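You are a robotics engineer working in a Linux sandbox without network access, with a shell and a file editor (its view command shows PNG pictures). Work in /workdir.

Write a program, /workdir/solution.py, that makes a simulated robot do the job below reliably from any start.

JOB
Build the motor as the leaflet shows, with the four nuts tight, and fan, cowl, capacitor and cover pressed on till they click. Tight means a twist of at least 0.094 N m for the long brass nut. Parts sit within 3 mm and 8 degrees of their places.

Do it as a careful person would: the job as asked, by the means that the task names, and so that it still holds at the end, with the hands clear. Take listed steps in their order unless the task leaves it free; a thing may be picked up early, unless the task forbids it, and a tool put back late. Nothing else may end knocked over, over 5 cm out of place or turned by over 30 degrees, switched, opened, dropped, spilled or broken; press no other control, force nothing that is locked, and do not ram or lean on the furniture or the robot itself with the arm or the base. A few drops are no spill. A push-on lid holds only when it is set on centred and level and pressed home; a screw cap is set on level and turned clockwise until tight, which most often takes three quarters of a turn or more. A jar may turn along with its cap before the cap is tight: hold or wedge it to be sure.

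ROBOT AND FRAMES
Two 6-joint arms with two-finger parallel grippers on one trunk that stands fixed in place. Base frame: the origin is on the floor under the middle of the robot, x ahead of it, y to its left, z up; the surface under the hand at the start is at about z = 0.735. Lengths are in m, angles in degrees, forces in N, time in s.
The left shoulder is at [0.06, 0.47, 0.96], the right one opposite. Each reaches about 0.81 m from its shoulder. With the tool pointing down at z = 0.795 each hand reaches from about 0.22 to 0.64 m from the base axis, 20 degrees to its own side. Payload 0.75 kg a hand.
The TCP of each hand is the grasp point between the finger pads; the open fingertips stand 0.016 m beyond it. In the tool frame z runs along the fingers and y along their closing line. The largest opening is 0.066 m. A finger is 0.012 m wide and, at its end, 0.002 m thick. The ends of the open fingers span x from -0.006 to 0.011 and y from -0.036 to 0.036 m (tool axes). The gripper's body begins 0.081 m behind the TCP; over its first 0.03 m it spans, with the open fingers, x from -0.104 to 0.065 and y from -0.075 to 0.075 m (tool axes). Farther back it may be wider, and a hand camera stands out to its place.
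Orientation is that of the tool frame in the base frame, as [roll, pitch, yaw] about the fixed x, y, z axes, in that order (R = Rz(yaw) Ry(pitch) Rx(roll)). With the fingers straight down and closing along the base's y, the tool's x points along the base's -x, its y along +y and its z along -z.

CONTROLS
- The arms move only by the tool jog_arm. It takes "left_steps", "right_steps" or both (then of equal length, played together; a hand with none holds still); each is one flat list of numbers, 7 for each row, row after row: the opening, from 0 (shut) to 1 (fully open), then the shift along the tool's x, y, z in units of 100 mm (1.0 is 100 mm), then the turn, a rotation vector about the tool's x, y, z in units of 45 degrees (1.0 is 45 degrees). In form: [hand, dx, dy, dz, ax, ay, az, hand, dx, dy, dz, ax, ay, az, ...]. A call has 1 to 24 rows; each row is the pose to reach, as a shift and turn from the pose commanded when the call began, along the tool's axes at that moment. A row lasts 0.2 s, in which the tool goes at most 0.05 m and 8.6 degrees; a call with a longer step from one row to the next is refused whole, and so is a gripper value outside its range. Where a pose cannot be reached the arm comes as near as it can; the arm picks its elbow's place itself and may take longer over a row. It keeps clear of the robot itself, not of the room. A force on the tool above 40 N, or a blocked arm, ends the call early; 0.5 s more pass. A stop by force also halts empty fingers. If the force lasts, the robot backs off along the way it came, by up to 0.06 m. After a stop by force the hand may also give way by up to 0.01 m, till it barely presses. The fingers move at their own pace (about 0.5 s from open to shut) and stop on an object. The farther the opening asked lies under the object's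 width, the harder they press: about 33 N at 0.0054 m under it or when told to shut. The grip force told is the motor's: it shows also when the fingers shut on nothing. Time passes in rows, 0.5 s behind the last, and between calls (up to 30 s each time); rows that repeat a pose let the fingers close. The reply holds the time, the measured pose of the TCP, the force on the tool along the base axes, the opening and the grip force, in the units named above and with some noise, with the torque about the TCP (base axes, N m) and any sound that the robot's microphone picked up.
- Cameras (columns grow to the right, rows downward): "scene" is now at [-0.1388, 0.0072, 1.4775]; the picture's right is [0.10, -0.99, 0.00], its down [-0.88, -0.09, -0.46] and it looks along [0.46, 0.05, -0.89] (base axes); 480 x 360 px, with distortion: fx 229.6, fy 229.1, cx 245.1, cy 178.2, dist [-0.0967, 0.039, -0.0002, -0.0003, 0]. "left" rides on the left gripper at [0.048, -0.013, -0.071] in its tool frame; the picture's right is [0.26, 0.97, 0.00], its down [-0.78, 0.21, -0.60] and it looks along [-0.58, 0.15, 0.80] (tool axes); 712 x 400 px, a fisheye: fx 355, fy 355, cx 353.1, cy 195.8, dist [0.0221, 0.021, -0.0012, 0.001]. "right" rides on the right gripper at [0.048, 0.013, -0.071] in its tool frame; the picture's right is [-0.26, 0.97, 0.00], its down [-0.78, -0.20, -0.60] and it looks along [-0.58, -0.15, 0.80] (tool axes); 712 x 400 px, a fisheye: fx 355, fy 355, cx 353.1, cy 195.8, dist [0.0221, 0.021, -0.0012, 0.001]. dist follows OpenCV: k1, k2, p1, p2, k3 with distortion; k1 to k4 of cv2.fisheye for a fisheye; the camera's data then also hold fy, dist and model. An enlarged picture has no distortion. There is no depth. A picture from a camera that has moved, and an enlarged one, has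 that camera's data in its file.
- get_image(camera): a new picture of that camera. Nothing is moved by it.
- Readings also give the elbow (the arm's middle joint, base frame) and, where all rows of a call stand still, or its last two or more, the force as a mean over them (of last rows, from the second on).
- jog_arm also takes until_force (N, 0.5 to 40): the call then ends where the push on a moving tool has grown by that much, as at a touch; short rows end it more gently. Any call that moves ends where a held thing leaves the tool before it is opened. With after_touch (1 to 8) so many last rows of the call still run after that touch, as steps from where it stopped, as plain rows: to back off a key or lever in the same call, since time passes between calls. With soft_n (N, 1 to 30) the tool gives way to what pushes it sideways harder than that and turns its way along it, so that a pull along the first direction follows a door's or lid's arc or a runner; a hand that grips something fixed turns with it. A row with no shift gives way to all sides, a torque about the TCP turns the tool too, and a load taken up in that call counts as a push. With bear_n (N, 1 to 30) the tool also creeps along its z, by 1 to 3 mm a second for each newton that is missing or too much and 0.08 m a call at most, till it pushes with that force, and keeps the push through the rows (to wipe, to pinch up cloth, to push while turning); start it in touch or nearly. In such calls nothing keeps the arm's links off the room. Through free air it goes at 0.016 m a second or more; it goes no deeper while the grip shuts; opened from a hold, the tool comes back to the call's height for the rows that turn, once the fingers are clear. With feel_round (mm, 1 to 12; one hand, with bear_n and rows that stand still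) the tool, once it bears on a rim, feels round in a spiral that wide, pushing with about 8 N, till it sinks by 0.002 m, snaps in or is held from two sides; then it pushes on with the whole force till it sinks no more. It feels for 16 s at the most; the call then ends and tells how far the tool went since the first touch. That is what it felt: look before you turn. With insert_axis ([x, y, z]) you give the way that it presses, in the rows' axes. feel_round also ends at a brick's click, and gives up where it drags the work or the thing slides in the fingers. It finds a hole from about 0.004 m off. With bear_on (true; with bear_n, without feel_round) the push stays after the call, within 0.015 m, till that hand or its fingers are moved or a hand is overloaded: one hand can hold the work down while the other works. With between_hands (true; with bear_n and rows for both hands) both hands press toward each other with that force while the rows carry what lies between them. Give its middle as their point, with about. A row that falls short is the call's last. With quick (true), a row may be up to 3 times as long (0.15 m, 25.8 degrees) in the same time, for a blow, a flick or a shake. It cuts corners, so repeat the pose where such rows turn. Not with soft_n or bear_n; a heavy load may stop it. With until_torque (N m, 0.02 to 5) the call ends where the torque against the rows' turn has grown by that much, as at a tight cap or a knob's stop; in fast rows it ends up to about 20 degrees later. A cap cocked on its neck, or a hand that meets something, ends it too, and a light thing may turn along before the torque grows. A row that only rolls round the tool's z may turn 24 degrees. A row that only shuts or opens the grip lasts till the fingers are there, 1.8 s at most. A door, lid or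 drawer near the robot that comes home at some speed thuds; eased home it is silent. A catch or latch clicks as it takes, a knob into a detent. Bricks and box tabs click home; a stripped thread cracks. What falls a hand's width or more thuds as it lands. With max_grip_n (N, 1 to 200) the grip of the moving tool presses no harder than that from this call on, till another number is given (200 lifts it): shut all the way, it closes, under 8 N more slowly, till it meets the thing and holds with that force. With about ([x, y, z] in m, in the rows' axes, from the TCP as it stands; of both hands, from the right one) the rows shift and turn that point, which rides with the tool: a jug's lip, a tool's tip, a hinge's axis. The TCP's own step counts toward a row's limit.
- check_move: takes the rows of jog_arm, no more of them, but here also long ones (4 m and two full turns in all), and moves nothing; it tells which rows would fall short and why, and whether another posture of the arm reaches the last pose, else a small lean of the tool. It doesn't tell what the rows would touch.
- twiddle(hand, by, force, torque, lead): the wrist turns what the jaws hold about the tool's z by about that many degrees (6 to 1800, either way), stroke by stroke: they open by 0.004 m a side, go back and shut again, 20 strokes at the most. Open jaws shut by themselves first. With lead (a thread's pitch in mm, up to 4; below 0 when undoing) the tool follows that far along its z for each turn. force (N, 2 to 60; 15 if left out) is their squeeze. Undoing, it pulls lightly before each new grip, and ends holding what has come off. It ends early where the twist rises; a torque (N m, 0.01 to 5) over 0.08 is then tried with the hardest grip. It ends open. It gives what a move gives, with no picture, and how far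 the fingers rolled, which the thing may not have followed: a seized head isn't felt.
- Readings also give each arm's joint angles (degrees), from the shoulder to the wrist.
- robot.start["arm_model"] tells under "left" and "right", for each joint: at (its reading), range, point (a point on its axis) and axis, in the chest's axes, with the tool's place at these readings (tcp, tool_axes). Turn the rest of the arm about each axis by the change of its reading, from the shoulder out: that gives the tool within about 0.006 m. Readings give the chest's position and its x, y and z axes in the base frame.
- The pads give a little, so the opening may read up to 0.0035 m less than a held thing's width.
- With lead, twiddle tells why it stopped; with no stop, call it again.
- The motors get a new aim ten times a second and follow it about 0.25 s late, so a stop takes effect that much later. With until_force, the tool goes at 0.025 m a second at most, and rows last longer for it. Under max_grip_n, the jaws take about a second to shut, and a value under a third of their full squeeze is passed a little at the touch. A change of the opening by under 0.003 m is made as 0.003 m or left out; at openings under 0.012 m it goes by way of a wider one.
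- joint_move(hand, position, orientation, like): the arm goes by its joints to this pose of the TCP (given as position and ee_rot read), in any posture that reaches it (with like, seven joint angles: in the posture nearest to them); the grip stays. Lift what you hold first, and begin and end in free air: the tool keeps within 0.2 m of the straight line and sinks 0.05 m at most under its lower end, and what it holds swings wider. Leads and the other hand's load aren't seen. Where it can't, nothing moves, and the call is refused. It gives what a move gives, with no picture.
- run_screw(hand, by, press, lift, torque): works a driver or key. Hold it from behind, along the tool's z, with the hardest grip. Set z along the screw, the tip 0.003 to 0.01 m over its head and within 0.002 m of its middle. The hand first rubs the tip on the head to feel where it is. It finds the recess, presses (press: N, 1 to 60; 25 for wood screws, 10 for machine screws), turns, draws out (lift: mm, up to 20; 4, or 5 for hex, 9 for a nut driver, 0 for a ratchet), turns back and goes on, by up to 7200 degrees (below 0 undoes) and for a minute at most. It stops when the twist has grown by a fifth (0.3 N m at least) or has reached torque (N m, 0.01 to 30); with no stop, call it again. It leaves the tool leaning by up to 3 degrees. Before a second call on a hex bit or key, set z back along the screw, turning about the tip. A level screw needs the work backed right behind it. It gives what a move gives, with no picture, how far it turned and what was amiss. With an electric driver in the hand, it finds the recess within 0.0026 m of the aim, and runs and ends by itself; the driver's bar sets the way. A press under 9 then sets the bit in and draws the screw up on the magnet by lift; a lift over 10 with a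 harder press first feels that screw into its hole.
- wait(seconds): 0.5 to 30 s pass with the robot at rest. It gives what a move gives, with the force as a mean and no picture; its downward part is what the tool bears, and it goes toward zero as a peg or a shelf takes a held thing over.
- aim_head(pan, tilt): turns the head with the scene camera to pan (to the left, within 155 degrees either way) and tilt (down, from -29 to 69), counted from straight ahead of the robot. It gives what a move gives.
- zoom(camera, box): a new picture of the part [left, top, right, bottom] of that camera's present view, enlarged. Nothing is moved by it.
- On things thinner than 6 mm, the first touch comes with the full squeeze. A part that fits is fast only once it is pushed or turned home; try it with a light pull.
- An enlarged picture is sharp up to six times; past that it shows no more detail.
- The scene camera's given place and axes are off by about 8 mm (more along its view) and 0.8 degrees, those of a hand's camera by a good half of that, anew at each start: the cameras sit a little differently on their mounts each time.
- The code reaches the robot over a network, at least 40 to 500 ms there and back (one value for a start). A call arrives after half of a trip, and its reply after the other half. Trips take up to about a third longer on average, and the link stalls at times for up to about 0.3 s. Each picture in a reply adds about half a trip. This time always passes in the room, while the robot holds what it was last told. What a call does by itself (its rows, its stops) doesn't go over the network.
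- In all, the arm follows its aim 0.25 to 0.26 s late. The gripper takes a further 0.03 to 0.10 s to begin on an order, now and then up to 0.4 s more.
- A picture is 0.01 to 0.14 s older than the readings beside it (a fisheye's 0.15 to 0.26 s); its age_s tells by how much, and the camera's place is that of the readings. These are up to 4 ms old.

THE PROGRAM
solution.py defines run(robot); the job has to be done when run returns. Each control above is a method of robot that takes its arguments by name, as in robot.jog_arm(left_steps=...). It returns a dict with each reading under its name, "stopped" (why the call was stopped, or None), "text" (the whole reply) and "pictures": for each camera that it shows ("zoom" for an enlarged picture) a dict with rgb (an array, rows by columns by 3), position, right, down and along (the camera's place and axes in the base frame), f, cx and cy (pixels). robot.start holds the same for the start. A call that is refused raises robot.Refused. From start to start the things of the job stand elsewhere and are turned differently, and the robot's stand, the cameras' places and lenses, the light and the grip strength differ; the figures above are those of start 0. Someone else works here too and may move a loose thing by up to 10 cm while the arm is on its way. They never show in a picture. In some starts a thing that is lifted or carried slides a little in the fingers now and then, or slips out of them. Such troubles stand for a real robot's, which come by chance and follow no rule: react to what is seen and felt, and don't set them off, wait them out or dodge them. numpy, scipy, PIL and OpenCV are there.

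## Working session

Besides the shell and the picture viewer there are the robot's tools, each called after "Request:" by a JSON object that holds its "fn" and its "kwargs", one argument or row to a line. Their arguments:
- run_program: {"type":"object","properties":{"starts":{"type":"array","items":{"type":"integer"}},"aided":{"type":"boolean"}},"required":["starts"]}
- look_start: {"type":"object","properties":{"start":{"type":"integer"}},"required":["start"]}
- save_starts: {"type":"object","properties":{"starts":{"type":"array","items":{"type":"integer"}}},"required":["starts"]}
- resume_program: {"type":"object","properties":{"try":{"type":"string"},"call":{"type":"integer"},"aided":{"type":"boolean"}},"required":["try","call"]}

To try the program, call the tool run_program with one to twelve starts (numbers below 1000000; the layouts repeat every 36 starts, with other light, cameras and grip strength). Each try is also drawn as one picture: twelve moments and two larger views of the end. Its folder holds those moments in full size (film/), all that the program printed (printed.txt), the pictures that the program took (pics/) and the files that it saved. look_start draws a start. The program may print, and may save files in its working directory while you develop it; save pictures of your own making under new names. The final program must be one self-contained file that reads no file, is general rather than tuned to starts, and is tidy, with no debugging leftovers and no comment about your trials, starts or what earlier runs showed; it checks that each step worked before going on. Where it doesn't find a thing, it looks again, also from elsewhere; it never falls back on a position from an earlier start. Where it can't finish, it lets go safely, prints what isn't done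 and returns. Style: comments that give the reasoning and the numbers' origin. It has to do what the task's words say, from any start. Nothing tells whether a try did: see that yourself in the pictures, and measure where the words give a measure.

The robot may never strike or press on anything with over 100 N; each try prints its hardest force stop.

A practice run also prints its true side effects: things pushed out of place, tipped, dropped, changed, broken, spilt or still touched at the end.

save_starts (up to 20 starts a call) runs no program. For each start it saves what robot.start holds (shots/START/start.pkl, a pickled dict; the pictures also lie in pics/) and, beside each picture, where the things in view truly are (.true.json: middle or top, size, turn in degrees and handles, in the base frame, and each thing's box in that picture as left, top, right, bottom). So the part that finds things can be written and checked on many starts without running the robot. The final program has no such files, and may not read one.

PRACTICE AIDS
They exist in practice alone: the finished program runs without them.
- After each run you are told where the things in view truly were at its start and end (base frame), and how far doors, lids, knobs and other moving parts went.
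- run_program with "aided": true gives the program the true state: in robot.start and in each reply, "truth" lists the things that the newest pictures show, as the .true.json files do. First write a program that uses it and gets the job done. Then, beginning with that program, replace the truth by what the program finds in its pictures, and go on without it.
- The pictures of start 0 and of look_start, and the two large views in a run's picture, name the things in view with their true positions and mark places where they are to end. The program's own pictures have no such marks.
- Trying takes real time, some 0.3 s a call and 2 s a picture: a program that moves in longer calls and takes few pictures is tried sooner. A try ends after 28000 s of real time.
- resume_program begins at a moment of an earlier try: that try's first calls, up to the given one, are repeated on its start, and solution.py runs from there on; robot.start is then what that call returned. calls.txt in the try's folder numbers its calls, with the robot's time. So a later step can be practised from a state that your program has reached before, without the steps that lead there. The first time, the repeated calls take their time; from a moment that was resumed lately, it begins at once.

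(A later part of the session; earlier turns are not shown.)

```bash
cd /workdir; cat src/m7_handle.py; cat setup0.py exp4.py build.py devlog.py dev.py showv.py plant.py mont.py
```

```text
# ---------------------------------------------------------------- handling parts

FINE = np.array([2, 1.5, 1, 0.7, 0.5, 0.4]) * MM  # how far edges are sought, round by round


def spread(across, up, tilt, turn):
    return np.array([across * MM, across * MM, up * MM, tilt * DEG, tilt * DEG, turn * DEG])


def upright(T):
    return pose(T[:3, 3], rot_z(yaw_of(T)))


class Fitter:
    """Both arms at the bench."""

    def __init__(self, link, arms, bench):
        self.link, self.arms, self.bench = link, arms, bench

    def other(self, arm):
        return self.arms[1] if arm is self.arms[0] else self.arms[0]

    def move(self, arm, q):
        points, but = hand_points(arm.width), []
        if arm.load:
            points, but = np.vstack([points, apply(arm.held, arm.load.kind.hull)]), [arm.load]
        vias = route(self.bench, arm, q, points, but)
        for via in vias:
            arm.swing(via, hold=2 * (via is vias[-1]))

    def park(self, arm):
        if np.abs(arm.q - rest_joints(arm.side)).max() > 5 * DEG:
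            self.move(arm, rest_joints(arm.side))

    def view(self, arm, part, margin=12 * MM):
        """An enlarged picture of a part, with all that may hide it."""
        view = arm.look(part.middle, 2 * (np.hypot(part.kind.radius, part.kind.height / 2) + margin))
        other = self.other(arm)
        view.blockers += self.bench.solids([part]) + [(finger_solids(other.width), other.tool)]
        self.link.robot.note("view", camera=view.camera, tool=view.tool, width=arm.width, kind=part.kind.name, T=part.pose)  # DEV
        return view

    def align(self, view, part):
        """Correct a view's camera by what it shows of the motor base."""
        blockers = view.blockers
        view.blockers = [b for b in blockers if b[0] is not BASE] + [(part.kind.shape, part.pose)]
        X, agree = fit([(view, BASE)], np.eye(4), spread(0.7, 0.7, 0.15, 0.15), FINE[1:])
        view.blockers = blockers
        print("    align %.2f" % agree, (apply(X, part.middle) - part.middle) / MM)  # DEV
        if agree > 0.5:
            view.camera = inverse(X) @ view.camera

    def measure(self, part, views, doubt):
        """Refine a part's pose on views; returns the share of its edges that are seen where they should be."""
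        before = part.pose
        part.pose, agree = fit([(view, part.kind.shape) for view in views], part.pose, doubt, FINE)
        print("   measure %.2f" % agree, d6(difference(part.pose, before)), "at", part.pose[:3, 3] / MM, "tilt %.1f" % (tilt_of(part.pose) / DEG))  # DEV
        self.link.robot.note("measure", cameras=[v.camera for v in views], kind=part.kind.name, T=part.pose, agree=agree)  # DEV
        return agree

    def locate(self, arm, part):
        view = self.view(arm, part, 25 * MM)
        turns = np.linspace(-0.5, 0.5, 12, endpoint=False) * 2 * np.pi / part.kind.fold if part.kind.fold else [0]
        part.pose, score = seek(view, part.kind.shape, [part.pose @ pose(R=rot_z(a)) for a in turns], 12 * MM, 0.6 * MM)
        return self.measure(part, [view], spread(3, 0.3, 0.3, 10 if part.kind.fold else 0.01))

    def take(self, part, plan):
        arm, grasp = plan.arm, plan.grasp
        self.park(self.other(arm))
        arm.set_jaws(arm.JAWS)
        self.move(arm, arm.geometry.joints(backed(part.pose @ grasp.tool, LOOK_FROM)))
        before = part.pose
        self.locate(arm, part)
        part.pose = part.pose @ pose(R=rot_z(yaw_of(before) - yaw_of(part.pose) + wrap(yaw_of(part.pose) - yaw_of(before), 2 * np.pi / (part.kind.fold or 1e6))))
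        T = part.pose @ grasp.tool
        arm.set_jaws(grasp.wide)
        arm.close_in(backed(T, 8 * MM), grasp.pad, -T[:3, 2], 1 * MM)
        for left in (4 * MM, 1.5 * MM, 0):
            arm.nudge(apply(backed(T, left), grasp.pad) - apply(arm.tool, grasp.pad))
        print("   at grasp", d6(difference(inverse(T) @ arm.tool, np.eye(4))))  # DEV
        arm.set_jaws(0, max_grip_n=part.kind.squeeze)
        self.link.call("wait", seconds=0.5)
        print("   width %.1f force %.1f" % (arm.width / MM, arm.reading("finger_force")))  # DEV
        if abs(arm.width - grasp.width) > 4 * MM:
            raise Trouble(f"the fingers missed the {part.kind.name}")
        held = inverse(arm.tool) @ part.pose
        arm.load, arm.held = part, shifted(held, [0, -apply(held, [0, 0, part.kind.grip])[1], 0])
        arm.glide(shifted(arm.tool, 20 * MM * UP), 6 * MM)

    def watch(self, arm):
        """Bring the free hand's camera to where it sees the other hand's load from another side."""
        other, part = self.other(arm), arm.load or self.last
        q = viewpoint(self.bench, other, part, [(finger_solids(arm.width), arm.tool)], arm_points(arm), (arm.tool @ arm.eye)[:3, 3])
        if q is not None:
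            self.move(other, q)
        return [arm] if q is None else [arm, other]

    def sight_load(self, arm, eyes, doubt):
        part = arm.load
        part.pose = arm.tool @ arm.held
        views = [self.view(eye, part) for eye in eyes]
        for view in views:
            self.align(view, part)
        agree = self.measure(part, views, doubt)
        arm.held = inverse(arm.tool) @ part.pose
        return agree

    def bring(self, plan, goal):
        """Carry the load to just above its place; returns the arms that have it in view."""
        arm, part = plan.arm, plan.arm.load

        def tool_at(z):
            return pose([*plan.target[:2, 3], z], plan.target[:3, :3]) @ inverse(arm.held)

        self.move(arm, arm.geometry.joints(tool_at(goal.pose[2, 3] + goal.rise)))
        z = goal.pose[2, 3] + goal.rise
        while z > goal.entry + 45 * MM:
            z -= 20 * MM
            arm.nudge(apply(tool_at(z), arm.held[:3, 3]) - apply(arm.tool, arm.held[:3, 3]), 8 * MM)
        arm.nudge(apply(tool_at(goal.entry + 22 * MM), arm.held[:3, 3]) - apply(arm.tool, arm.held[:3, 3]), 8 * MM)
        part.pose = arm.tool @ arm.held
        eyes = self.watch(arm)
        self.sight_load(arm, eyes, spread(1.5, 1.5, 2, 2 if part.kind.fold else 0.01))
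        arm.close_in(tool_at(goal.entry + 2 * MM), arm.held[:3, 3])
        self.sight_load(arm, eyes, spread(1, 1, 1, 1 if part.kind.fold else 0.01))
        return eyes

    def lower(self, arm, z, limit=6):
        """Lower the load until its foot is at height z or the hand bears `limit` newtons; returns the height reached."""
        foot = arm.held[:3, 3]
        free = arm.reading("contact_force")[2]
        for _ in range(40):
            left = apply(arm.tool, foot)[2] - z
            if left < 0.3 * MM or arm.reading("contact_force")[2] - free > limit:
                break
            arm.nudge(-min(left, 2 * MM) * UP)
            print("    low", apply(arm.tool, foot) / MM, arm.reading("contact_force"), self.link.readings.get("sound", ""))  # DEV
        return apply(arm.tool, foot)[2]

    def let_go(self, arm, grasp, rise):
        self.last, arm.load = arm.load, None
        arm.set_jaws(grasp.loose)
        self.link.call("wait", seconds=0.5)
        arm.glide(shifted(arm.tool, rise * UP), 8 * MM)
def setup(robot):
    link=Link(robot); M=np.array(robot.start['truth'][0]['centre'])+[0.125,-0.16,-0.009]
    stand=pose(-M); A={s:Arm(link,s,stand) for s in SHOULDER}
    for s,arm in A.items():
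        q=rest_joints(s); T=forward(s,q)
        link.call('joint_move',hand=s,position=[float(x) for x in T[:3,3]],orientation=[float(x) for x in Rotation.from_matrix(T[:3,:3]).as_euler('xyz',degrees=True)]); arm.aim=q
        print(s,'fingers',round(arm.find_fingers(),2),d6(difference(arm.eye,arm.given_eye)))
    for s,arm in A.items():
        calibrate(arm); arm.swing(rest_joints(s)); g=arm.geometry
        print(s,'rms',d6(np.sqrt(np.mean([difference(g.tool(a),b)**2 for a,b in g.fixes],0))))
    return link,A,M

KN={'wave spring':SPRING,'small ball bearing':BEARING,'small stator':STATOR,'small rotor':ROTOR,'top end shield':SHIELD,'tie rod washer':WASHER,'slinger ring':SLINGER,'long brass nut':NUT,'cooling fan':FAN,'fan cowl':COWL,'white capacitor':CAPACITOR}
def begin(robot):
    if STATE: return thaw(STATE,robot)
    link,A,M=setup(robot); b=Bench(pose(-M))
    for x in robot.start['truth']:
        if x['name'] in KN: k=KN[x['name']]; b.parts.append(Part(k,pose(np.array(x['centre'])-M-k.middle,rot_z(x['yaw']*DEG))))
    for k,p in NESTS:
        c=[q for q in b.parts if q.kind is k and np.linalg.norm(q.pose[:2,3]/MM-p[:2])<5]
        if c: c[0].pose=pose(np.array(p)*MM)
        else: b.parts.append(Part(k,pose(np.array(p)*MM)))
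    if abs(M[0]-.392)<.01:
        for k,p,y in ((COWL,(50.8,-160.8,0),0),(CAPACITOR,(-80.9,-102.3,0),0),(COVER,(-70,-183.1,0),114)):
            if not any(q.kind is k for q in b.parts): b.parts.append(Part(k,pose(np.array(p)*MM,rot_z(y*DEG))))
    f=Fitter(link,list(A.values()),b); f.step=0; checkpoint(robot,'cal',f); return f
STEPS=[(SPRING,Goal((0,0),147,53,55.5,41.8)),(BEARING,Goal((0,0),147,51.2,50,43.8)),(STATOR,Goal((0,0),147,46.75,41.7,41.65)),(ROTOR,Goal((0,0),147,59,17,17)),
       (BEARING,Goal((0,0),170,144,125,102.5)),(SHIELD,Goal((0,0),165,135,104,103.6,4))]
STEPS+=[(WASHER,Goal((x,y),158,131.9,126.5,119.65)) for x,y,_ in rectangle(28,28,0)]
UNTIL=4
def main(robot):
    f=begin(robot)
    while f.step<UNTIL:
        kind,goal=STEPS[f.step]
        part=min((p for p in f.bench.parts if p.kind is kind and not p.fitted),key=lambda p:abs(p.pose[1,3]))
        plan=best_plan(f.bench,f.arms,part,goal); arm=plan.arm; T=plan.target@plan.grasp.tool
        print(f.step,kind.name,arm.side,'lean %.0f heading %.0f cost %.1f t %.0f'%(plan.grasp.lean/DEG,np.degrees(np.arctan2(-T[0,1],T[1,1])),plan.cost,f.link.readings['time_s']))
        f.take(part,plan); eyes=f.bring(plan,goal); checkpoint(robot,f'over{f.step}',(f,plan,eyes))
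        f.lower(arm,goal.pose[2,3]); f.sight_load(arm,eyes,spread(1,1,2,1))
        f.let_go(arm,plan.grasp,min(goal.rise,max(20*MM,150*MM-apply(arm.tool,FINGERTIP)[2])))
        part.pose=pose([*goal.pose[:2,3],goal.home],plan.target[:3,:3]); part.fitted=True
        f.park(arm); o=f.other(arm); q=viewpoint(f.bench,o,part)
        if q is not None: f.move(o,q); v=f.view(o,part); f.align(v,part); f.measure(part,[v],spread(.5,2,2,1))
        f.step+=1; checkpoint(robot,f'done{f.step}',f)
"""python3 build.py [exp.py ...] [RUN:checkpoint]: concatenates src modules (+ dev logging, an experiment, a saved state) into solution.py"""
import glob,sys,pickle,re
t='\n\n\n'.join(open(f).read().strip('\n') for f in sorted(glob.glob('/workdir/src/m[0-9]_*.py')))+'\n'
if len(sys.argv)>1:
    t+='\n\n'+open('/workdir/devlog.py').read()+'\nSTATE=None\n'
    for f in sys.argv[1:]:
        if ':' in f:
            run,name=f.split(':'); d=glob.glob(f'/workdir/runs/{run}*')[-1]; log,notes=pickle.load(open(d+'/log.pkl','rb'))
            i,_,k=[n for n in notes if n[1]=='checkpoint' and n[2]['name']==name][-1]
            L=[l for l in open(d+'/calls.txt') if re.match(r'\s*\d',l)]; off=len(L)-(len(log)-1)
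            print(d.split('/')[-1],'log index',i,'time',log[i][2]['time_s'],'->',L[i+off-1][:100].strip())
            t+=f"\nSTATE={k['state']!r}\n"
        elif '=' in f: t+='\n'+f+'\n'
        else: t+='\n\n'+open(f).read()
open('/workdir/solution.py','w').write(t); compile(t,'s','exec'); print(len(t.split('\n')),'lines')
import pickle, time, traceback, os, base64, zlib
np.set_printoptions(precision=2, suppress=True, linewidth=200)
def d6(d): return f"{d[:3]*1000} {np.degrees(d[3:])}"
class Log:
    def __init__(s, robot): s.r=robot; s.log=[('start',{},robot.start)]; s.start=robot.start; s.Refused=robot.Refused; s.notes=[]; s.truth={}
    def __getattr__(s, n):
        def f(**k):
            rep=getattr(s.r,n)(**k); keep=dict(rep)
            if rep.get('pictures'): keep['pictures']={c:{a:b for a,b in p.items() if a!='rgb'} for c,p in rep['pictures'].items()}
            s.log.append((n,k,keep)); return rep
        return f
    def note(s, tag, **k): s.notes.append((len(s.log)-1,tag,k))
    def save(s): pickle.dump((s.log,s.notes),open('log.pkl','wb'))
def _globals_by_id(): return {id(v):k for k,v in globals().items() if isinstance(v,(Kind,Shape,Goal,type)) or callable(v)}
def freeze(obj):
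    import io; names=_globals_by_id()
    class P(pickle.Pickler):
        def persistent_id(s,o):
            if isinstance(o,Log): return ('robot',)
            if isinstance(o,(Kind,Shape)) and id(o) in names: return ('g',names[id(o)])
            if isinstance(o,type) and o.__module__==Kind.__module__: return ('g',o.__name__)
            if isinstance(o,np.ndarray) and o.ndim==3 and o.size>50000: return ('z',o.shape,str(o.dtype))
            if isinstance(o,dict) and 'truth' in o: return ('d',pickle.dumps({k:v for k,v in o.items() if k not in('truth','pictures')}))
        def reducer_override(s,o):
            if type(o).__module__==Kind.__module__ and not isinstance(o,type): return (object.__new__,(type(o),),o.__dict__)
            return NotImplemented
    b=io.BytesIO(); P(b,2).dump(obj); return base64.b64encode(zlib.compress(b.getvalue())).decode()
def thaw(text,robot):
    import io
    class U(pickle.Unpickler):
        def persistent_load(s,p): return robot if p[0]=='robot' else globals()[p[1]] if p[0]=='g' else np.zeros(p[1],p[2]) if p[0]=='z' else pickle.loads(p[1])
    return U(io.BytesIO(zlib.decompress(base64.b64decode(text)))).load()
def checkpoint(robot,name,obj):
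    robot.wait(seconds=0.5); robot.note('checkpoint',name=name,state=freeze(obj)); robot.save()
def run(robot):
    t0=time.time(); c0=time.process_time(); robot=Log(robot)
    try: main(robot)
    except Exception: print(traceback.format_exc()[-1500:])
    robot.save(); print('calls',len(robot.log),'real %.0f cpu %.0f'%(time.time()-t0,time.process_time()-c0))
import glob,pickle,json,sys,time
from mont import mont
for f in sorted(glob.glob('/workdir/src/m[0-9]_*.py')): exec(compile(open(f).read(),f,'exec'))
np.set_printoptions(precision=2,suppress=True,linewidth=200)
from scipy.optimize import least_squares
def load(d): return pickle.load(open(glob.glob(f'/workdir/runs/{d}/log.pkl')[0],'rb'))
def jr(side,rep):
    m=1 if side=='right' else -1
    return np.radians(np.array(rep[side+'_joint angles'])[[0,1,3,4,5,6]]*[m,1,1,m,1,m])
def tr(side,rep): return pose(rep[side+'_position'],Rotation.from_euler('xyz',rep[side+'_ee_rot'],degrees=True).as_matrix())
def paint(view,items,s=1,gamma=1.0):
    im=cv2.resize(view.rgb[:,:,::-1],None,fx=s,fy=s,interpolation=cv2.INTER_CUBIC)
    if gamma!=1: im=(255*(im/255.)**gamma).astype(np.uint8)
    cols=[(0,255,0),(0,0,255),(255,255,0),(255,0,255),(0,255,255)]
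    for k,(shape,T) in enumerate(items):
        for u,v in view.outline(shape,T)[1]: cv2.circle(im,(int(round(((u+.5)*s-.5)*16)),int(round(((v+.5)*s-.5)*16))),14,cols[k%5],-1,cv2.LINE_AA,4)
    return im
def d6(d): return f"{d[:3]*1000} {np.degrees(d[3:])}"
def bundle(items,make,D,reaches,spread,fixed=(),verbose=True):
    """items: list of dict(view,T,key,arg); poses shared by key; make(D,arg)->Shape. Joint fit of dims and poses."""
    keys=[k for k in D if k not in fixed]; D=dict(D); pk=sorted(set(i['key'] for i in items),key=str); T0={i['key']:i['T'] for i in items}; T=dict(T0)
    for reach in reaches:
        A=[];B=[];W=[];S=[]
        for it in items:
            v=it['view']; X=T[it['key']]; sh=make(D,it.get('arg')); eye=apply(inverse(X),v.camera[:3,3])
            P0,tg=sh.outline(eye); P=apply(X,P0); uv=v.project(P); ok=~sh.hides(P0,eye,0.1*MM)&v.contains(uv)&~v.blocked(P)
            if ok.sum()<6: continue
            P=P[ok]; uv=uv[ok]; al=unit(v.project(P+1e-4*tg[ok]@X[:3,:3].T)-uv); n=np.c_[al[:,1],-al[:,0]]
            sc=v.pixels_per_metre(P.mean(0)); off,st=v.edges_near(uv,n,max(2,reach*sc))
            pull=np.column_stack([((v.project(P+d)-uv)*n).sum(1)/1e-4 for d in 1e-4*np.eye(3)])/sc
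            J=np.zeros((len(P),len(keys)+6*len(pk))); j=len(keys)+6*pk.index(it['key']); J[:,j:j+6]=np.c_[pull,np.cross(P-X[:3,3],pull)]
            for j,k in enumerate(keys):
                J[:,j]=((apply(X,make({**D,k:D[k]+0.01},it.get('arg')).outline(eye)[0])[ok]-P)*pull).sum(1)/0.01/MM
            A.append(J);B.append(off/sc);W.append(np.clip((st-.1)/.4,0,1)*it.get('w',1));S.append(np.full(len(P),max(reach/3,.6/sc)))
        A,B,W,S=map(np.concatenate,(A,B,W,S)); x=np.zeros(A.shape[1])
        K=np.r_[np.full(len(keys),1/(3*MM)**2),np.tile(1/np.square(spread),len(pk))]; x0=np.r_[np.zeros(len(keys)),np.concatenate([difference(T[k],T0[k]) for k in pk])]
        for _ in range(5):
            w=W/(1+((B-A@x)/S)**2)**2/(0.4*MM)**2; H=A.T*w@A+np.diag(K); x=np.linalg.solve(H,A.T@(w*B)-K*x0)
        for j,k in enumerate(keys): D[k]+=x[j]/MM
        for j,k in enumerate(pk): T[k]=nudged(T[k],x[len(keys)+6*j:][:6])
    sd=np.sqrt(np.diag(np.linalg.inv(H)))/MM
    if verbose: print('med res mm',np.median(np.abs(B-A@x)[W>.5])/MM,{k:f'{D[k]:.2f}~{sd[j]:.2f}' for j,k in enumerate(keys)})
    return D,T
class Pic(dict):
    def __missing__(s,k):
        if k=='rgb': return cv2.imread(s['file'])[:,:,::-1].copy()
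        raise KeyError(k)
def load2(d):
    d=glob.glob(f'/workdir/runs/{d}')[-1]; log,notes=pickle.load(open(d+'/log.pkl','rb'))
    fs=[f for f in sorted(glob.glob(d+'/pics/*.png'),key=lambda f:int(f.split('/')[-1].split('_')[0]))]
    n=sum(len(r.get('pictures') or {}) for m,k,r in log[1:]); fs=fs[len(fs)-n:]; i=0
    for m,k,r in log[1:]:
        for c in (r.get('pictures') or {}): r['pictures'][c]=Pic(r['pictures'][c],file=fs[i]); i+=1
    return log,notes
def noted_view(log,note):
    i,tag,k=note; v=View(list(log[i][2]['pictures'].values())[0],k['camera']); v.tool=k.get('tool')
    if 'width' in k: v.blockers=[(finger_solids(k['width']),k['tool'])]
    return v
"""python3 showv.py RUN cols width i0 i1 [step]: views noted between calls i0..i1 with the fitted model"""
from dev import *
KINDS={k.name:k for k in globals().values() if isinstance(k,Kind)}
log,notes=load2(sys.argv[1]); cols,w=int(sys.argv[2]),int(sys.argv[3]); ims=[];lab=[]; pend=[]; out={}
for n in notes:
    if n[1]=='view': pend.append(n); out[n[0]]=(n,n[2]['camera'],n[2]['T'],None)
    if n[1]=='measure':
        for v,c in zip(pend[-len(n[2]['cameras']):],n[2]['cameras']): out[v[0]]=(v,c,n[2]['T'],n[2]['agree'])
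if len(sys.argv)==4: print([(i,v[0][2]['kind'][:4]) for i,v in out.items()]); sys.exit()
sel=[i for a in sys.argv[4:] for i in out if int(a.split('-')[0])<=i<=int(a.split('-')[-1])]
import os
for i in sel:
    n,c,T,ag=out[i]; v=noted_view(log,n); v.camera=c
    ims.append(paint(v,[] if os.environ.get('RAW') else [(KINDS[n[2]['kind']].shape,T),(fingers(n[2]['width']),n[2]['tool'])],gamma=.7)); lab.append(f"{i} {n[2]['kind'][:6]} {ag or 0:.2f}")
mont(ims,'tmp/m.png',cols,w,lab)
from dev import *
KN={'wave spring':SPRING,'small ball bearing':BEARING,'small stator':STATOR,'small rotor':ROTOR,'top end shield':SHIELD,'tie rod washer':WASHER,'slinger ring':SLINGER,'long brass nut':NUT,'cooling fan':FAN,'fan cowl':COWL,'white capacitor':CAPACITOR}
def truth(n):
    t=json.load(open(glob.glob(f'shots/{n}/**/*scene*.true.json',recursive=True)[0])); t=t if isinstance(t,list) else t['things']
    M=np.array(t[0]['centre'])+[0.125,-0.16,-0.009]; return M,t
class FakeArm:
    def __init__(s,side,stand): s.side=side; s.geometry=Geometry(side,stand); s.q=rest_joints(side)
def G(x,y,z,rise,fold=0): return Goal(pose(np.array([x,y,z])*MM),rise*MM,fold)
if __name__=='__main__':
  for n in map(int,sys.argv[1:]):
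    M,t=truth(n); b=Bench(pose(-M)); A=[FakeArm(s,pose(-M)) for s in SHOULDER]
    for x in t:
        if x['name'] in KN: k=KN[x['name']]; b.parts.append(Part(k,pose(np.array(x['centre'])-M-k.middle,rot_z(x['yaw']*DEG))))
    steps=[(SPRING,G(0,0,57,90),41.8),(BEARING,G(0,0,50.5,95),43.8),(STATOR,G(0,0,42,105),41.7),(ROTOR,G(0,0,18,110),18),(BEARING,G(0,0,132,25),104),(SHIELD,G(0,0,106,50,4),103.6)]
    steps+=[(WASHER,G(x,y,127,25),119.7) for x,y,_ in rectangle(28,28,0)]+[(NUT,G(x,y,128,25),121.7) for x,y,_ in rectangle(28,28,0)]+[(SLINGER,G(0,0,132,25),127.7),(FAN,G(0,0,134,25),134)]
    out=[]; t0=time.time()
    for k,g,z in steps:
        c=[p for p in b.parts if p.kind is k and not p.fitted]
        if not c: continue
        c.sort(key=lambda p:abs(p.pose[1,3]-g.pose[1,3]*10)); p=c[0]; pl=best_plan(b,A,p,g)
        if pl: T=pl.target@pl.grasp.tool; out.append(f"{k.name[:4]} {pl.arm.side[0]}{pl.grasp.lean/DEG:.0f}/{np.degrees(np.arctan2(-T[0,1],T[1,1])):.0f} {pl.cost:.0f}")
        else: out.append(k.name[:4]+' NONE')
        p.pose=pose([*g.pose[:2,3],z*MM]); p.fitted=True
    print(n,M[:2],'%.0fs'%(time.time()-t0),' | '.join(out),flush=True)
import sys,cv2,numpy as np
def mont(ims,out,cols=2,w=None,labels=None):
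    ims=[cv2.imread(i) if isinstance(i,str) else i for i in ims]
    if w: ims=[cv2.resize(i,(w,int(round(i.shape[0]*w/i.shape[1]))),interpolation=cv2.INTER_AREA if w<i.shape[1] else cv2.INTER_CUBIC) for i in ims]
    W=max(i.shape[1] for i in ims); rows=[]
    for r in range(0,len(ims),cols):
        grp=ims[r:r+cols]; H=max(i.shape[0] for i in grp); row=np.zeros((H,W*cols,3),np.uint8)
        for k,i in enumerate(grp):
            row[:i.shape[0],k*W:k*W+i.shape[1]]=i
            if labels: cv2.putText(row,str(labels[r+k]),(k*W+4,18),0,0.55,(0,255,255),2)
        rows.append(row)
    cv2.imwrite(out,np.vstack(rows))
if __name__=='__main__':
    import glob
    d=sys.argv[1]; cols=int(sys.argv[2]); w=int(sys.argv[3])
    fs=[sorted(glob.glob(f'{d}/pics/{int(n):03d}_*.png'))[0] for n in sys.argv[4:]]
    mont(fs,'tmp/m.png',cols,w,sys.argv[4:])
```

View /workdir/start0/pics/000_scene.png

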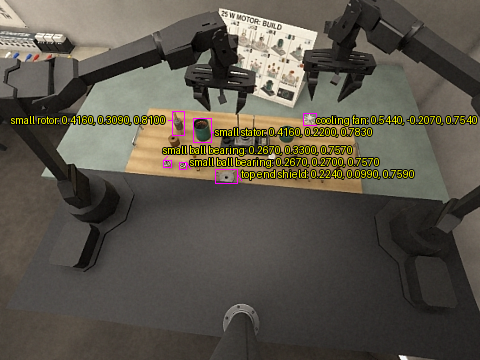

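```bash
cd /workdir; ls runs; ls runs/010_start0 runs/010_start0/film; cat runs/010_start0/printed.txt | cut -c1-170 | head -120; nproc; free -g
```

```text
002_start1
003_start6
004_start0
005_start0
005_start1
005_start8
006_start0
006_start12
006_start15
006_start5
007_start0
007_start15
007_start4
008_start0
008_start15
009_start0
009_start15
010_start0
010_start4
011_start0
012_start4
012_start7
012_start9
013_start4
013_start7
runs/010_start0:
calls.txt
film
film.png
log.pkl
pics
printed.txt
solution.py

runs/010_start0/film:
00_0s.png
01_22s.png
02_60s.png
03_88s.png
04_117s.png
05_154s.png
06_202s.png
07_251s.png
08_311s.png
09_386s.png
10_505s.png
11_605s.png
left fingers 0.99 [2.59 1.58 2.05] [-0.48 -0.04 -0.01]
right fingers 1.0 [-1.74  1.02  4.49] [-0.35 -0.03  0.4 ]
cal left 0 15 0.87 [-9.58  7.75 -1.17] [-1.14  4.33  3.89]
cal left 0 38 0.9 [-0.79 -0.87 -1.5 ] [-0.03  0.31 -0.16]
cal left -45 25 0.88 [ 0.15  0.95 -1.5 ] [ 0.27 -0.03  0.04]
cal left 45 25 0.83 [ 0.38 -1.44  0.58] [-0.19 -0.1  -0.03]
cal left 20 0 0.91 [-0.31 -0.37  0.19] [-0.06  0.01  0.01]
cal left -20 8 0.9 [-0.18 -0.28 -0.35] [-0.06  0.   -0.01]
left rms [0.16 0.21 0.1 ] [0.06 0.01 0.04]
cal right 0 15 0.8 [ 4.82 -3.99 -1.35] [-0.51  0.03 -2.31]
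cal right 0 38 0.84 [-1.94  0.4  -0.02] [0.23 0.36 0.21]
cal right -45 25 0.82 [-0.65  0.17 -0.27] [ 0.16 -0.   -0.11]
cal right 45 25 0.87 [ 0.14  0.1  -0.13] [-0.02 -0.02 -0.02]
cal right 20 0 0.84 [-0.27 -0.2   0.44] [-0.01  0.03  0.02]
cal right -20 8 0.88 [-0.18 -0.25 -0.17] [0.   0.03 0.01]
right rms [0.08 0.08 0.12] [0.01 0.02 0.02]
0 wave spring left lean 35 heading 45 cost 7.0 t 88
   measure 0.45 [-0.2   0.53 -0.36] [-0.08 -0.12 -0.  ] at [-123.34  159.62    7.64] tilt 0.1
   at grasp [-0.07 -0.47  0.34] [-0.13 -0.28 -0.19]
   width 24.7 force 10.5
    align 0.71 [-0.45 -0.08  0.25]
    align 0.69 [0.01 0.03 0.41]
   measure 0.52 [ 0.4  1.4 -0.9] [2.78 0.99 0.  ] at [ 0.13  1.49 74.4 ] tilt 2.9
    align 0.79 [-0.37  0.07  0.27]
    align 0.83 [ 0.02 -0.06  0.45]
   measure 0.62 [ 1.14  0.79 -0.5 ] [-0.93  0.32  0.  ] at [ 0.73  2.06 55.26] tilt 0.9
    align 0.81 [-0.35  0.05  0.2 ]
    align 0.83 [ 0.06 -0.13  0.54]
   measure 0.61 [-0.03 -0.12 -0.01] [ 0.17 -0.14  0.  ] at [ 0.7   1.94 55.26] tilt 0.8
    align 0.88 [0.1  0.15 0.11]
   measure 1.00 [-0.22  0.15  0.08] [ 1.41  0.65 -0.  ] at [-0.22  0.15 41.88] tilt 1.6
1 bearing left lean 35 heading 45 cost 6.5 t 214
   measure 0.79 [-0.37  0.11  0.07] [-0.02  0.21 -0.  ] at [-123.35  219.93    6.07] tilt 0.2
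   at grasp [-0.19  0.62  0.96] [-0.14 -0.21 -0.14]
   width 25.1 force 19.2
    align 0.83 [-0.44 -0.19  0.14]
    align 0.71 [-0.1  -0.06  0.4 ]
   measure 0.62 [ 1.83  1.8  -0.51] [ 0.34  0.55 -0.  ] at [ 1.41  1.58 71.82] tilt 0.4
    align 0.86 [-0.52  0.38  0.25]
    align 0.85 [-0.17 -0.07  0.4 ]
   measure 0.76 [ 0.09 -0.24  0.39] [ 0.11 -0.04 -0.  ] at [ 0.1  -0.17 52.93] tilt 0.2
    low [ 0.2  -0.64 52.93] [-0.8, 3.0, 1.3] 
    low [ 0.3  -1.3  51.54] [-1.4, 3.0, 0.8] 
    low [ 0.4  -1.3  51.24] [-3.0, 5.3, 3.6] 
    low [ 0.52 -1.28 51.25] [-3.7, 5.0, 4.7] 
    low [ 0.52 -1.18 51.15] [-4.1, 6.6, 4.7] 
    low [ 0.54 -1.07 51.06] [-3.9, 5.7, 5.8] 
    low [ 0.54 -0.96 50.55] [-4.6, 5.9, 7.3] 
    align 0.87 [-0.23 -0.28  0.23]
    align 0.86 [0.05 0.03 0.21]
   measure 0.85 [-0.03  0.26  0.2 ] [-1.42 -1.02 -0.  ] at [ 0.52 -0.7  50.75] tilt 2.0
    align 0.79 [ 0.05 -0.32  0.53]
   measure 0.26 [ 0.19 -0.03 -0.48] [0.62 0.26 0.  ] at [ 0.19 -0.03 43.32] tilt 0.7
2 stator left lean 0 heading -83 cost 0.1 t 344
   measure 0.90 [ 0.37 -0.34 -0.48] [-0.07  0.04  0.  ] at [ 23.83 169.86  -0.48] tilt 0.1
   at grasp [ 0.44 -0.33  0.58] [0.01 0.07 0.63]
   width 59.5 force 33.3
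    align 0.85 [ 0.13  0.15 -0.07]
    align 0.92 [ 0.04 -0.33  0.36]
   measure 0.90 [ 0.38 -0.18  0.27] [-0.1  -0.03 -0.  ] at [-1.49 -0.52 68.75] tilt 1.2
    align 0.89 [-0.05  0.3  -0.17]
    align 0.89 [-0.05 -0.39  0.52]
   measure 0.85 [ 0.27  0.07 -0.28] [-0.01 -0.06  0.  ] at [ 0.2  -0.37 49.12] tilt 0.9
    low [ 0.28  0.07 46.12] [-0.2, 0.4, -4.6] 
    low [ 0.47 -0.13 44.62] [-0.3, 0.9, -3.9] 
    low [ 0.43 -0.02 42.  ] [0.7, -0.8, -2.3] 
    align 0.88 [-0.17  0.13  0.12]
    align 0.91 [-0.08 -0.23  0.43]
   measure 0.86 [-0.08 -0.19  0.08] [0.21 0.05 0.  ] at [ 0.35 -0.21 42.08] tilt 0.6
    align 0.87 [ 0.39  0.06 -0.04]
   measure 0.86 [ 0.24  0.02 -0.38] [-0.36 -0.    0.  ] at [ 0.24  0.02 41.27] tilt 0.4
3 rotor left lean 10 heading -53 cost 0.1 t 460
   measure 0.83 [-0.08 -0.56 -0.02] [-0.21 -0.    0.  ] at [ 24.43 258.42  -0.52] tilt 0.2
   at grasp [-0.53  0.63  0.09] [ 0.06 -0.02  0.4 ]
   width 9.4 force 33.4
    align 0.86 [-0.02  0.32  0.31]
    align 0.94 [ 0.15 -0.29  0.18]
   measure 0.78 [-0.15 -0.26  0.13] [-0.18  0.12  0.  ] at [-1.57  2.42 77.03] tilt 0.6
    align 0.88 [-0.45  0.15  0.3 ]
    align 0.92 [ 0.15 -0.14  0.08]
   measure 0.77 [ 0.19  0.19 -0.43] [ 0.14 -0.02 -0.  ] at [ 0.97 -0.93 62.16] tilt 0.2
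    low [-0.32 -0.29 58.85] [1.6, -0.2, -2.4] 
    low [-0.44  0.2  55.65] [0.3, -0.5, -1.1] 
    low [-0.66 -0.11 53.65] [0.3, 0.1, -1.1] 
    low [-0.77  0.3  52.15] [2.0, -1.7, -2.1] 
    low [-0.71  0.62 50.77] [0.2, -0.1, -1.9] 
    low [-0.05 -0.14 49.49] [0.4, -0.2, -1.1] 
    low [-0.21 -0.57 47.28] [0.3, 0.7, -1.3] 
    low [-0.2  -0.24 44.69] [1.0, -0.9, -1.1] 
    low [-0.54  0.04 43.08] [1.8, -1.0, -1.2] 
    low [-0.26 -0.37 41.17] [1.0, -0.5, -2.1] 
    low [ 0.19  0.28 38.43] [1.3, -0.1, -0.6] 
    low [ 0.38  0.18 37.13] [0.6, 0.0, -1.5] 
    low [-0.37 -0.07 34.72] [0.2, 0.4, -1.7] 
    low [-0.16 -0.76 33.43] [0.3, 0.1, -1.6] 
    low [-0.01 -0.57 31.42] [0.4, 0.3, -0.8] 
    low [ 0.04 -0.36 29.24] [0.2, -0.5, -0.8] 
    low [ 0.16 -0.64 28.05] [1.0, 0.3, -0.6] 
    low [-0.26 -0.35 25.95] [1.0, -0.3, -0.7] 
    low [-0.08 -0.45 24.14] [1.2, 0.7, -1.2] 
    low [-0.01 -0.46 20.94] [-0.2, -0.3, -0.2] 
    low [ 0.24 -0.44 19.16] [0.8, 0.1, -1.0] 
    low [ 0.02 -0.35 17.36] [0.4, 0.3, -0.9] 
    low [ 0.25 -0.53 17.07] [2.8, -1.3, 5.5] 
    align 0.89 [-0.16  0.11  0.06]
    align 0.92 [ 0.16 -0.19  0.07]
   measure 0.74 [0.28 0.16 0.31] [ 0.07 -0.04 -0.  ] at [ 0.53 -0.37 17.39] tilt 0.7
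    align 0.91 [ 0.45 -0.18 -0.15]
   measure 0.87 [ 0.07  0.27 -1.17] [-0.27  0.13 -0.  ] at [ 0.07  0.27 15.83] tilt 0.3
calls 321 real 775 cpu 20
2
               total        used        free      shared  buff/cache   available
Mem:               3           0           3           0           0           3
Swap:              0           0           0
```

```bash
cd /workdir; ls runs/002_start1/pics | grep png | head -40; ls tmp | head -80; ls pics
```

```text
000_left.png
000_right.png
000_scene.png
a.png
b.png
ba1.pkl
base1.pkl
kerr.pkl
m.png
m1.png
pose0.pkl
scenes0.png
scenes1.png
```

View /workdir/runs/010_start0/film.png

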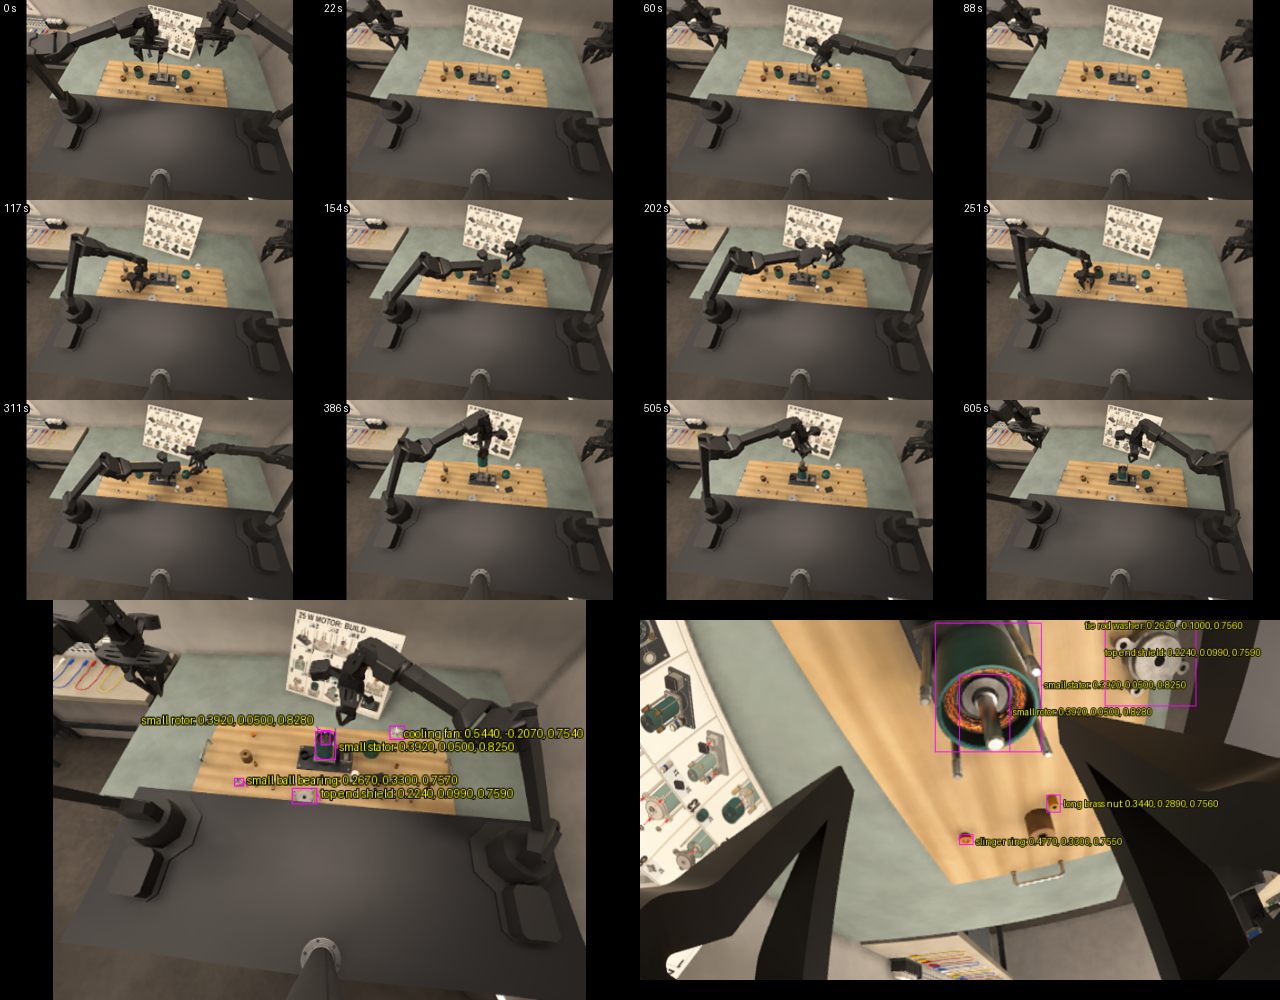

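```bash
cd /workdir; for r in 002_start1 003_start6 004_start0; do echo $r; ls runs/$r; ls runs/$r/pics 2>/dev/null| grep png | tr '\n' ' '; done; grep -n "zoom" runs/004_start0/calls.txt | head -20 | cut -c1-150
```

```text
002_start1
pics
000_left.png 000_right.png 000_scene.png 003_start6
calls.txt
film
film.png
pics
printed.txt
solution.py
000_left.png 000_right.png 000_scene.png 005_scene.png 006_zoom.png 007_zoom.png 009_right.png 010_zoom.png 011_zoom.png 012_zoom.png 013_zoom.png 014_zoom.png 004_start0
calls.txt
film
film.png
log.pkl
pics
printed.txt
solution.py
000_left.png 000_right.png 000_scene.png 005_scene.png 006_zoom.png 007_zoom.png 008_zoom.png 012_left.png 013_zoom.png 017_left.png 018_zoom.png 022_left.png 023_zoom.png 027_left.png 028_zoom.png 032_left.png 033_zoom.png 040_left.png 041_zoom.png 047_left.png 048_zoom.png 055_left.png 056_zoom.png 063_left.png 064_zoom.png 070_left.png 071_zoom.png 081_right.png 082_zoom.png 088_right.png 089_zoom.png 095_right.png 096_zoom.png 102_right.png 103_zoom.png 110_right.png 111_zoom.png 117_right.png 118_zoom.png 121_right.png 123_right.png 126_right.png 128_right.png 130_right.png 5:5 8.1 s zoom
6:6 8.9 s zoom
7:7 9.7 s zoom
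11:11 17.0 s zoom
15:15 22.6 s zoom
19:19 29.2 s zoom
23:23 37.0 s zoom
27:27 43.6 s zoom
33:33 53.6 s zoom
39:39 63.2 s zoom
45:45 72.9 s zoom
51:51 83.2 s zoom
57:57 92.5 s zoom
65:65 106.9 s zoom
71:71 116.1 s zoom
77:77 125.5 s zoom
83:83 134.8 s zoom
89:89 144.2 s zoom
95:95 153.3 s zoom
```

```bash
cd /workdir; python3 mont.py runs/003_start6 3 600 7 10 11 12 13 14
```

```text
(no output)
```

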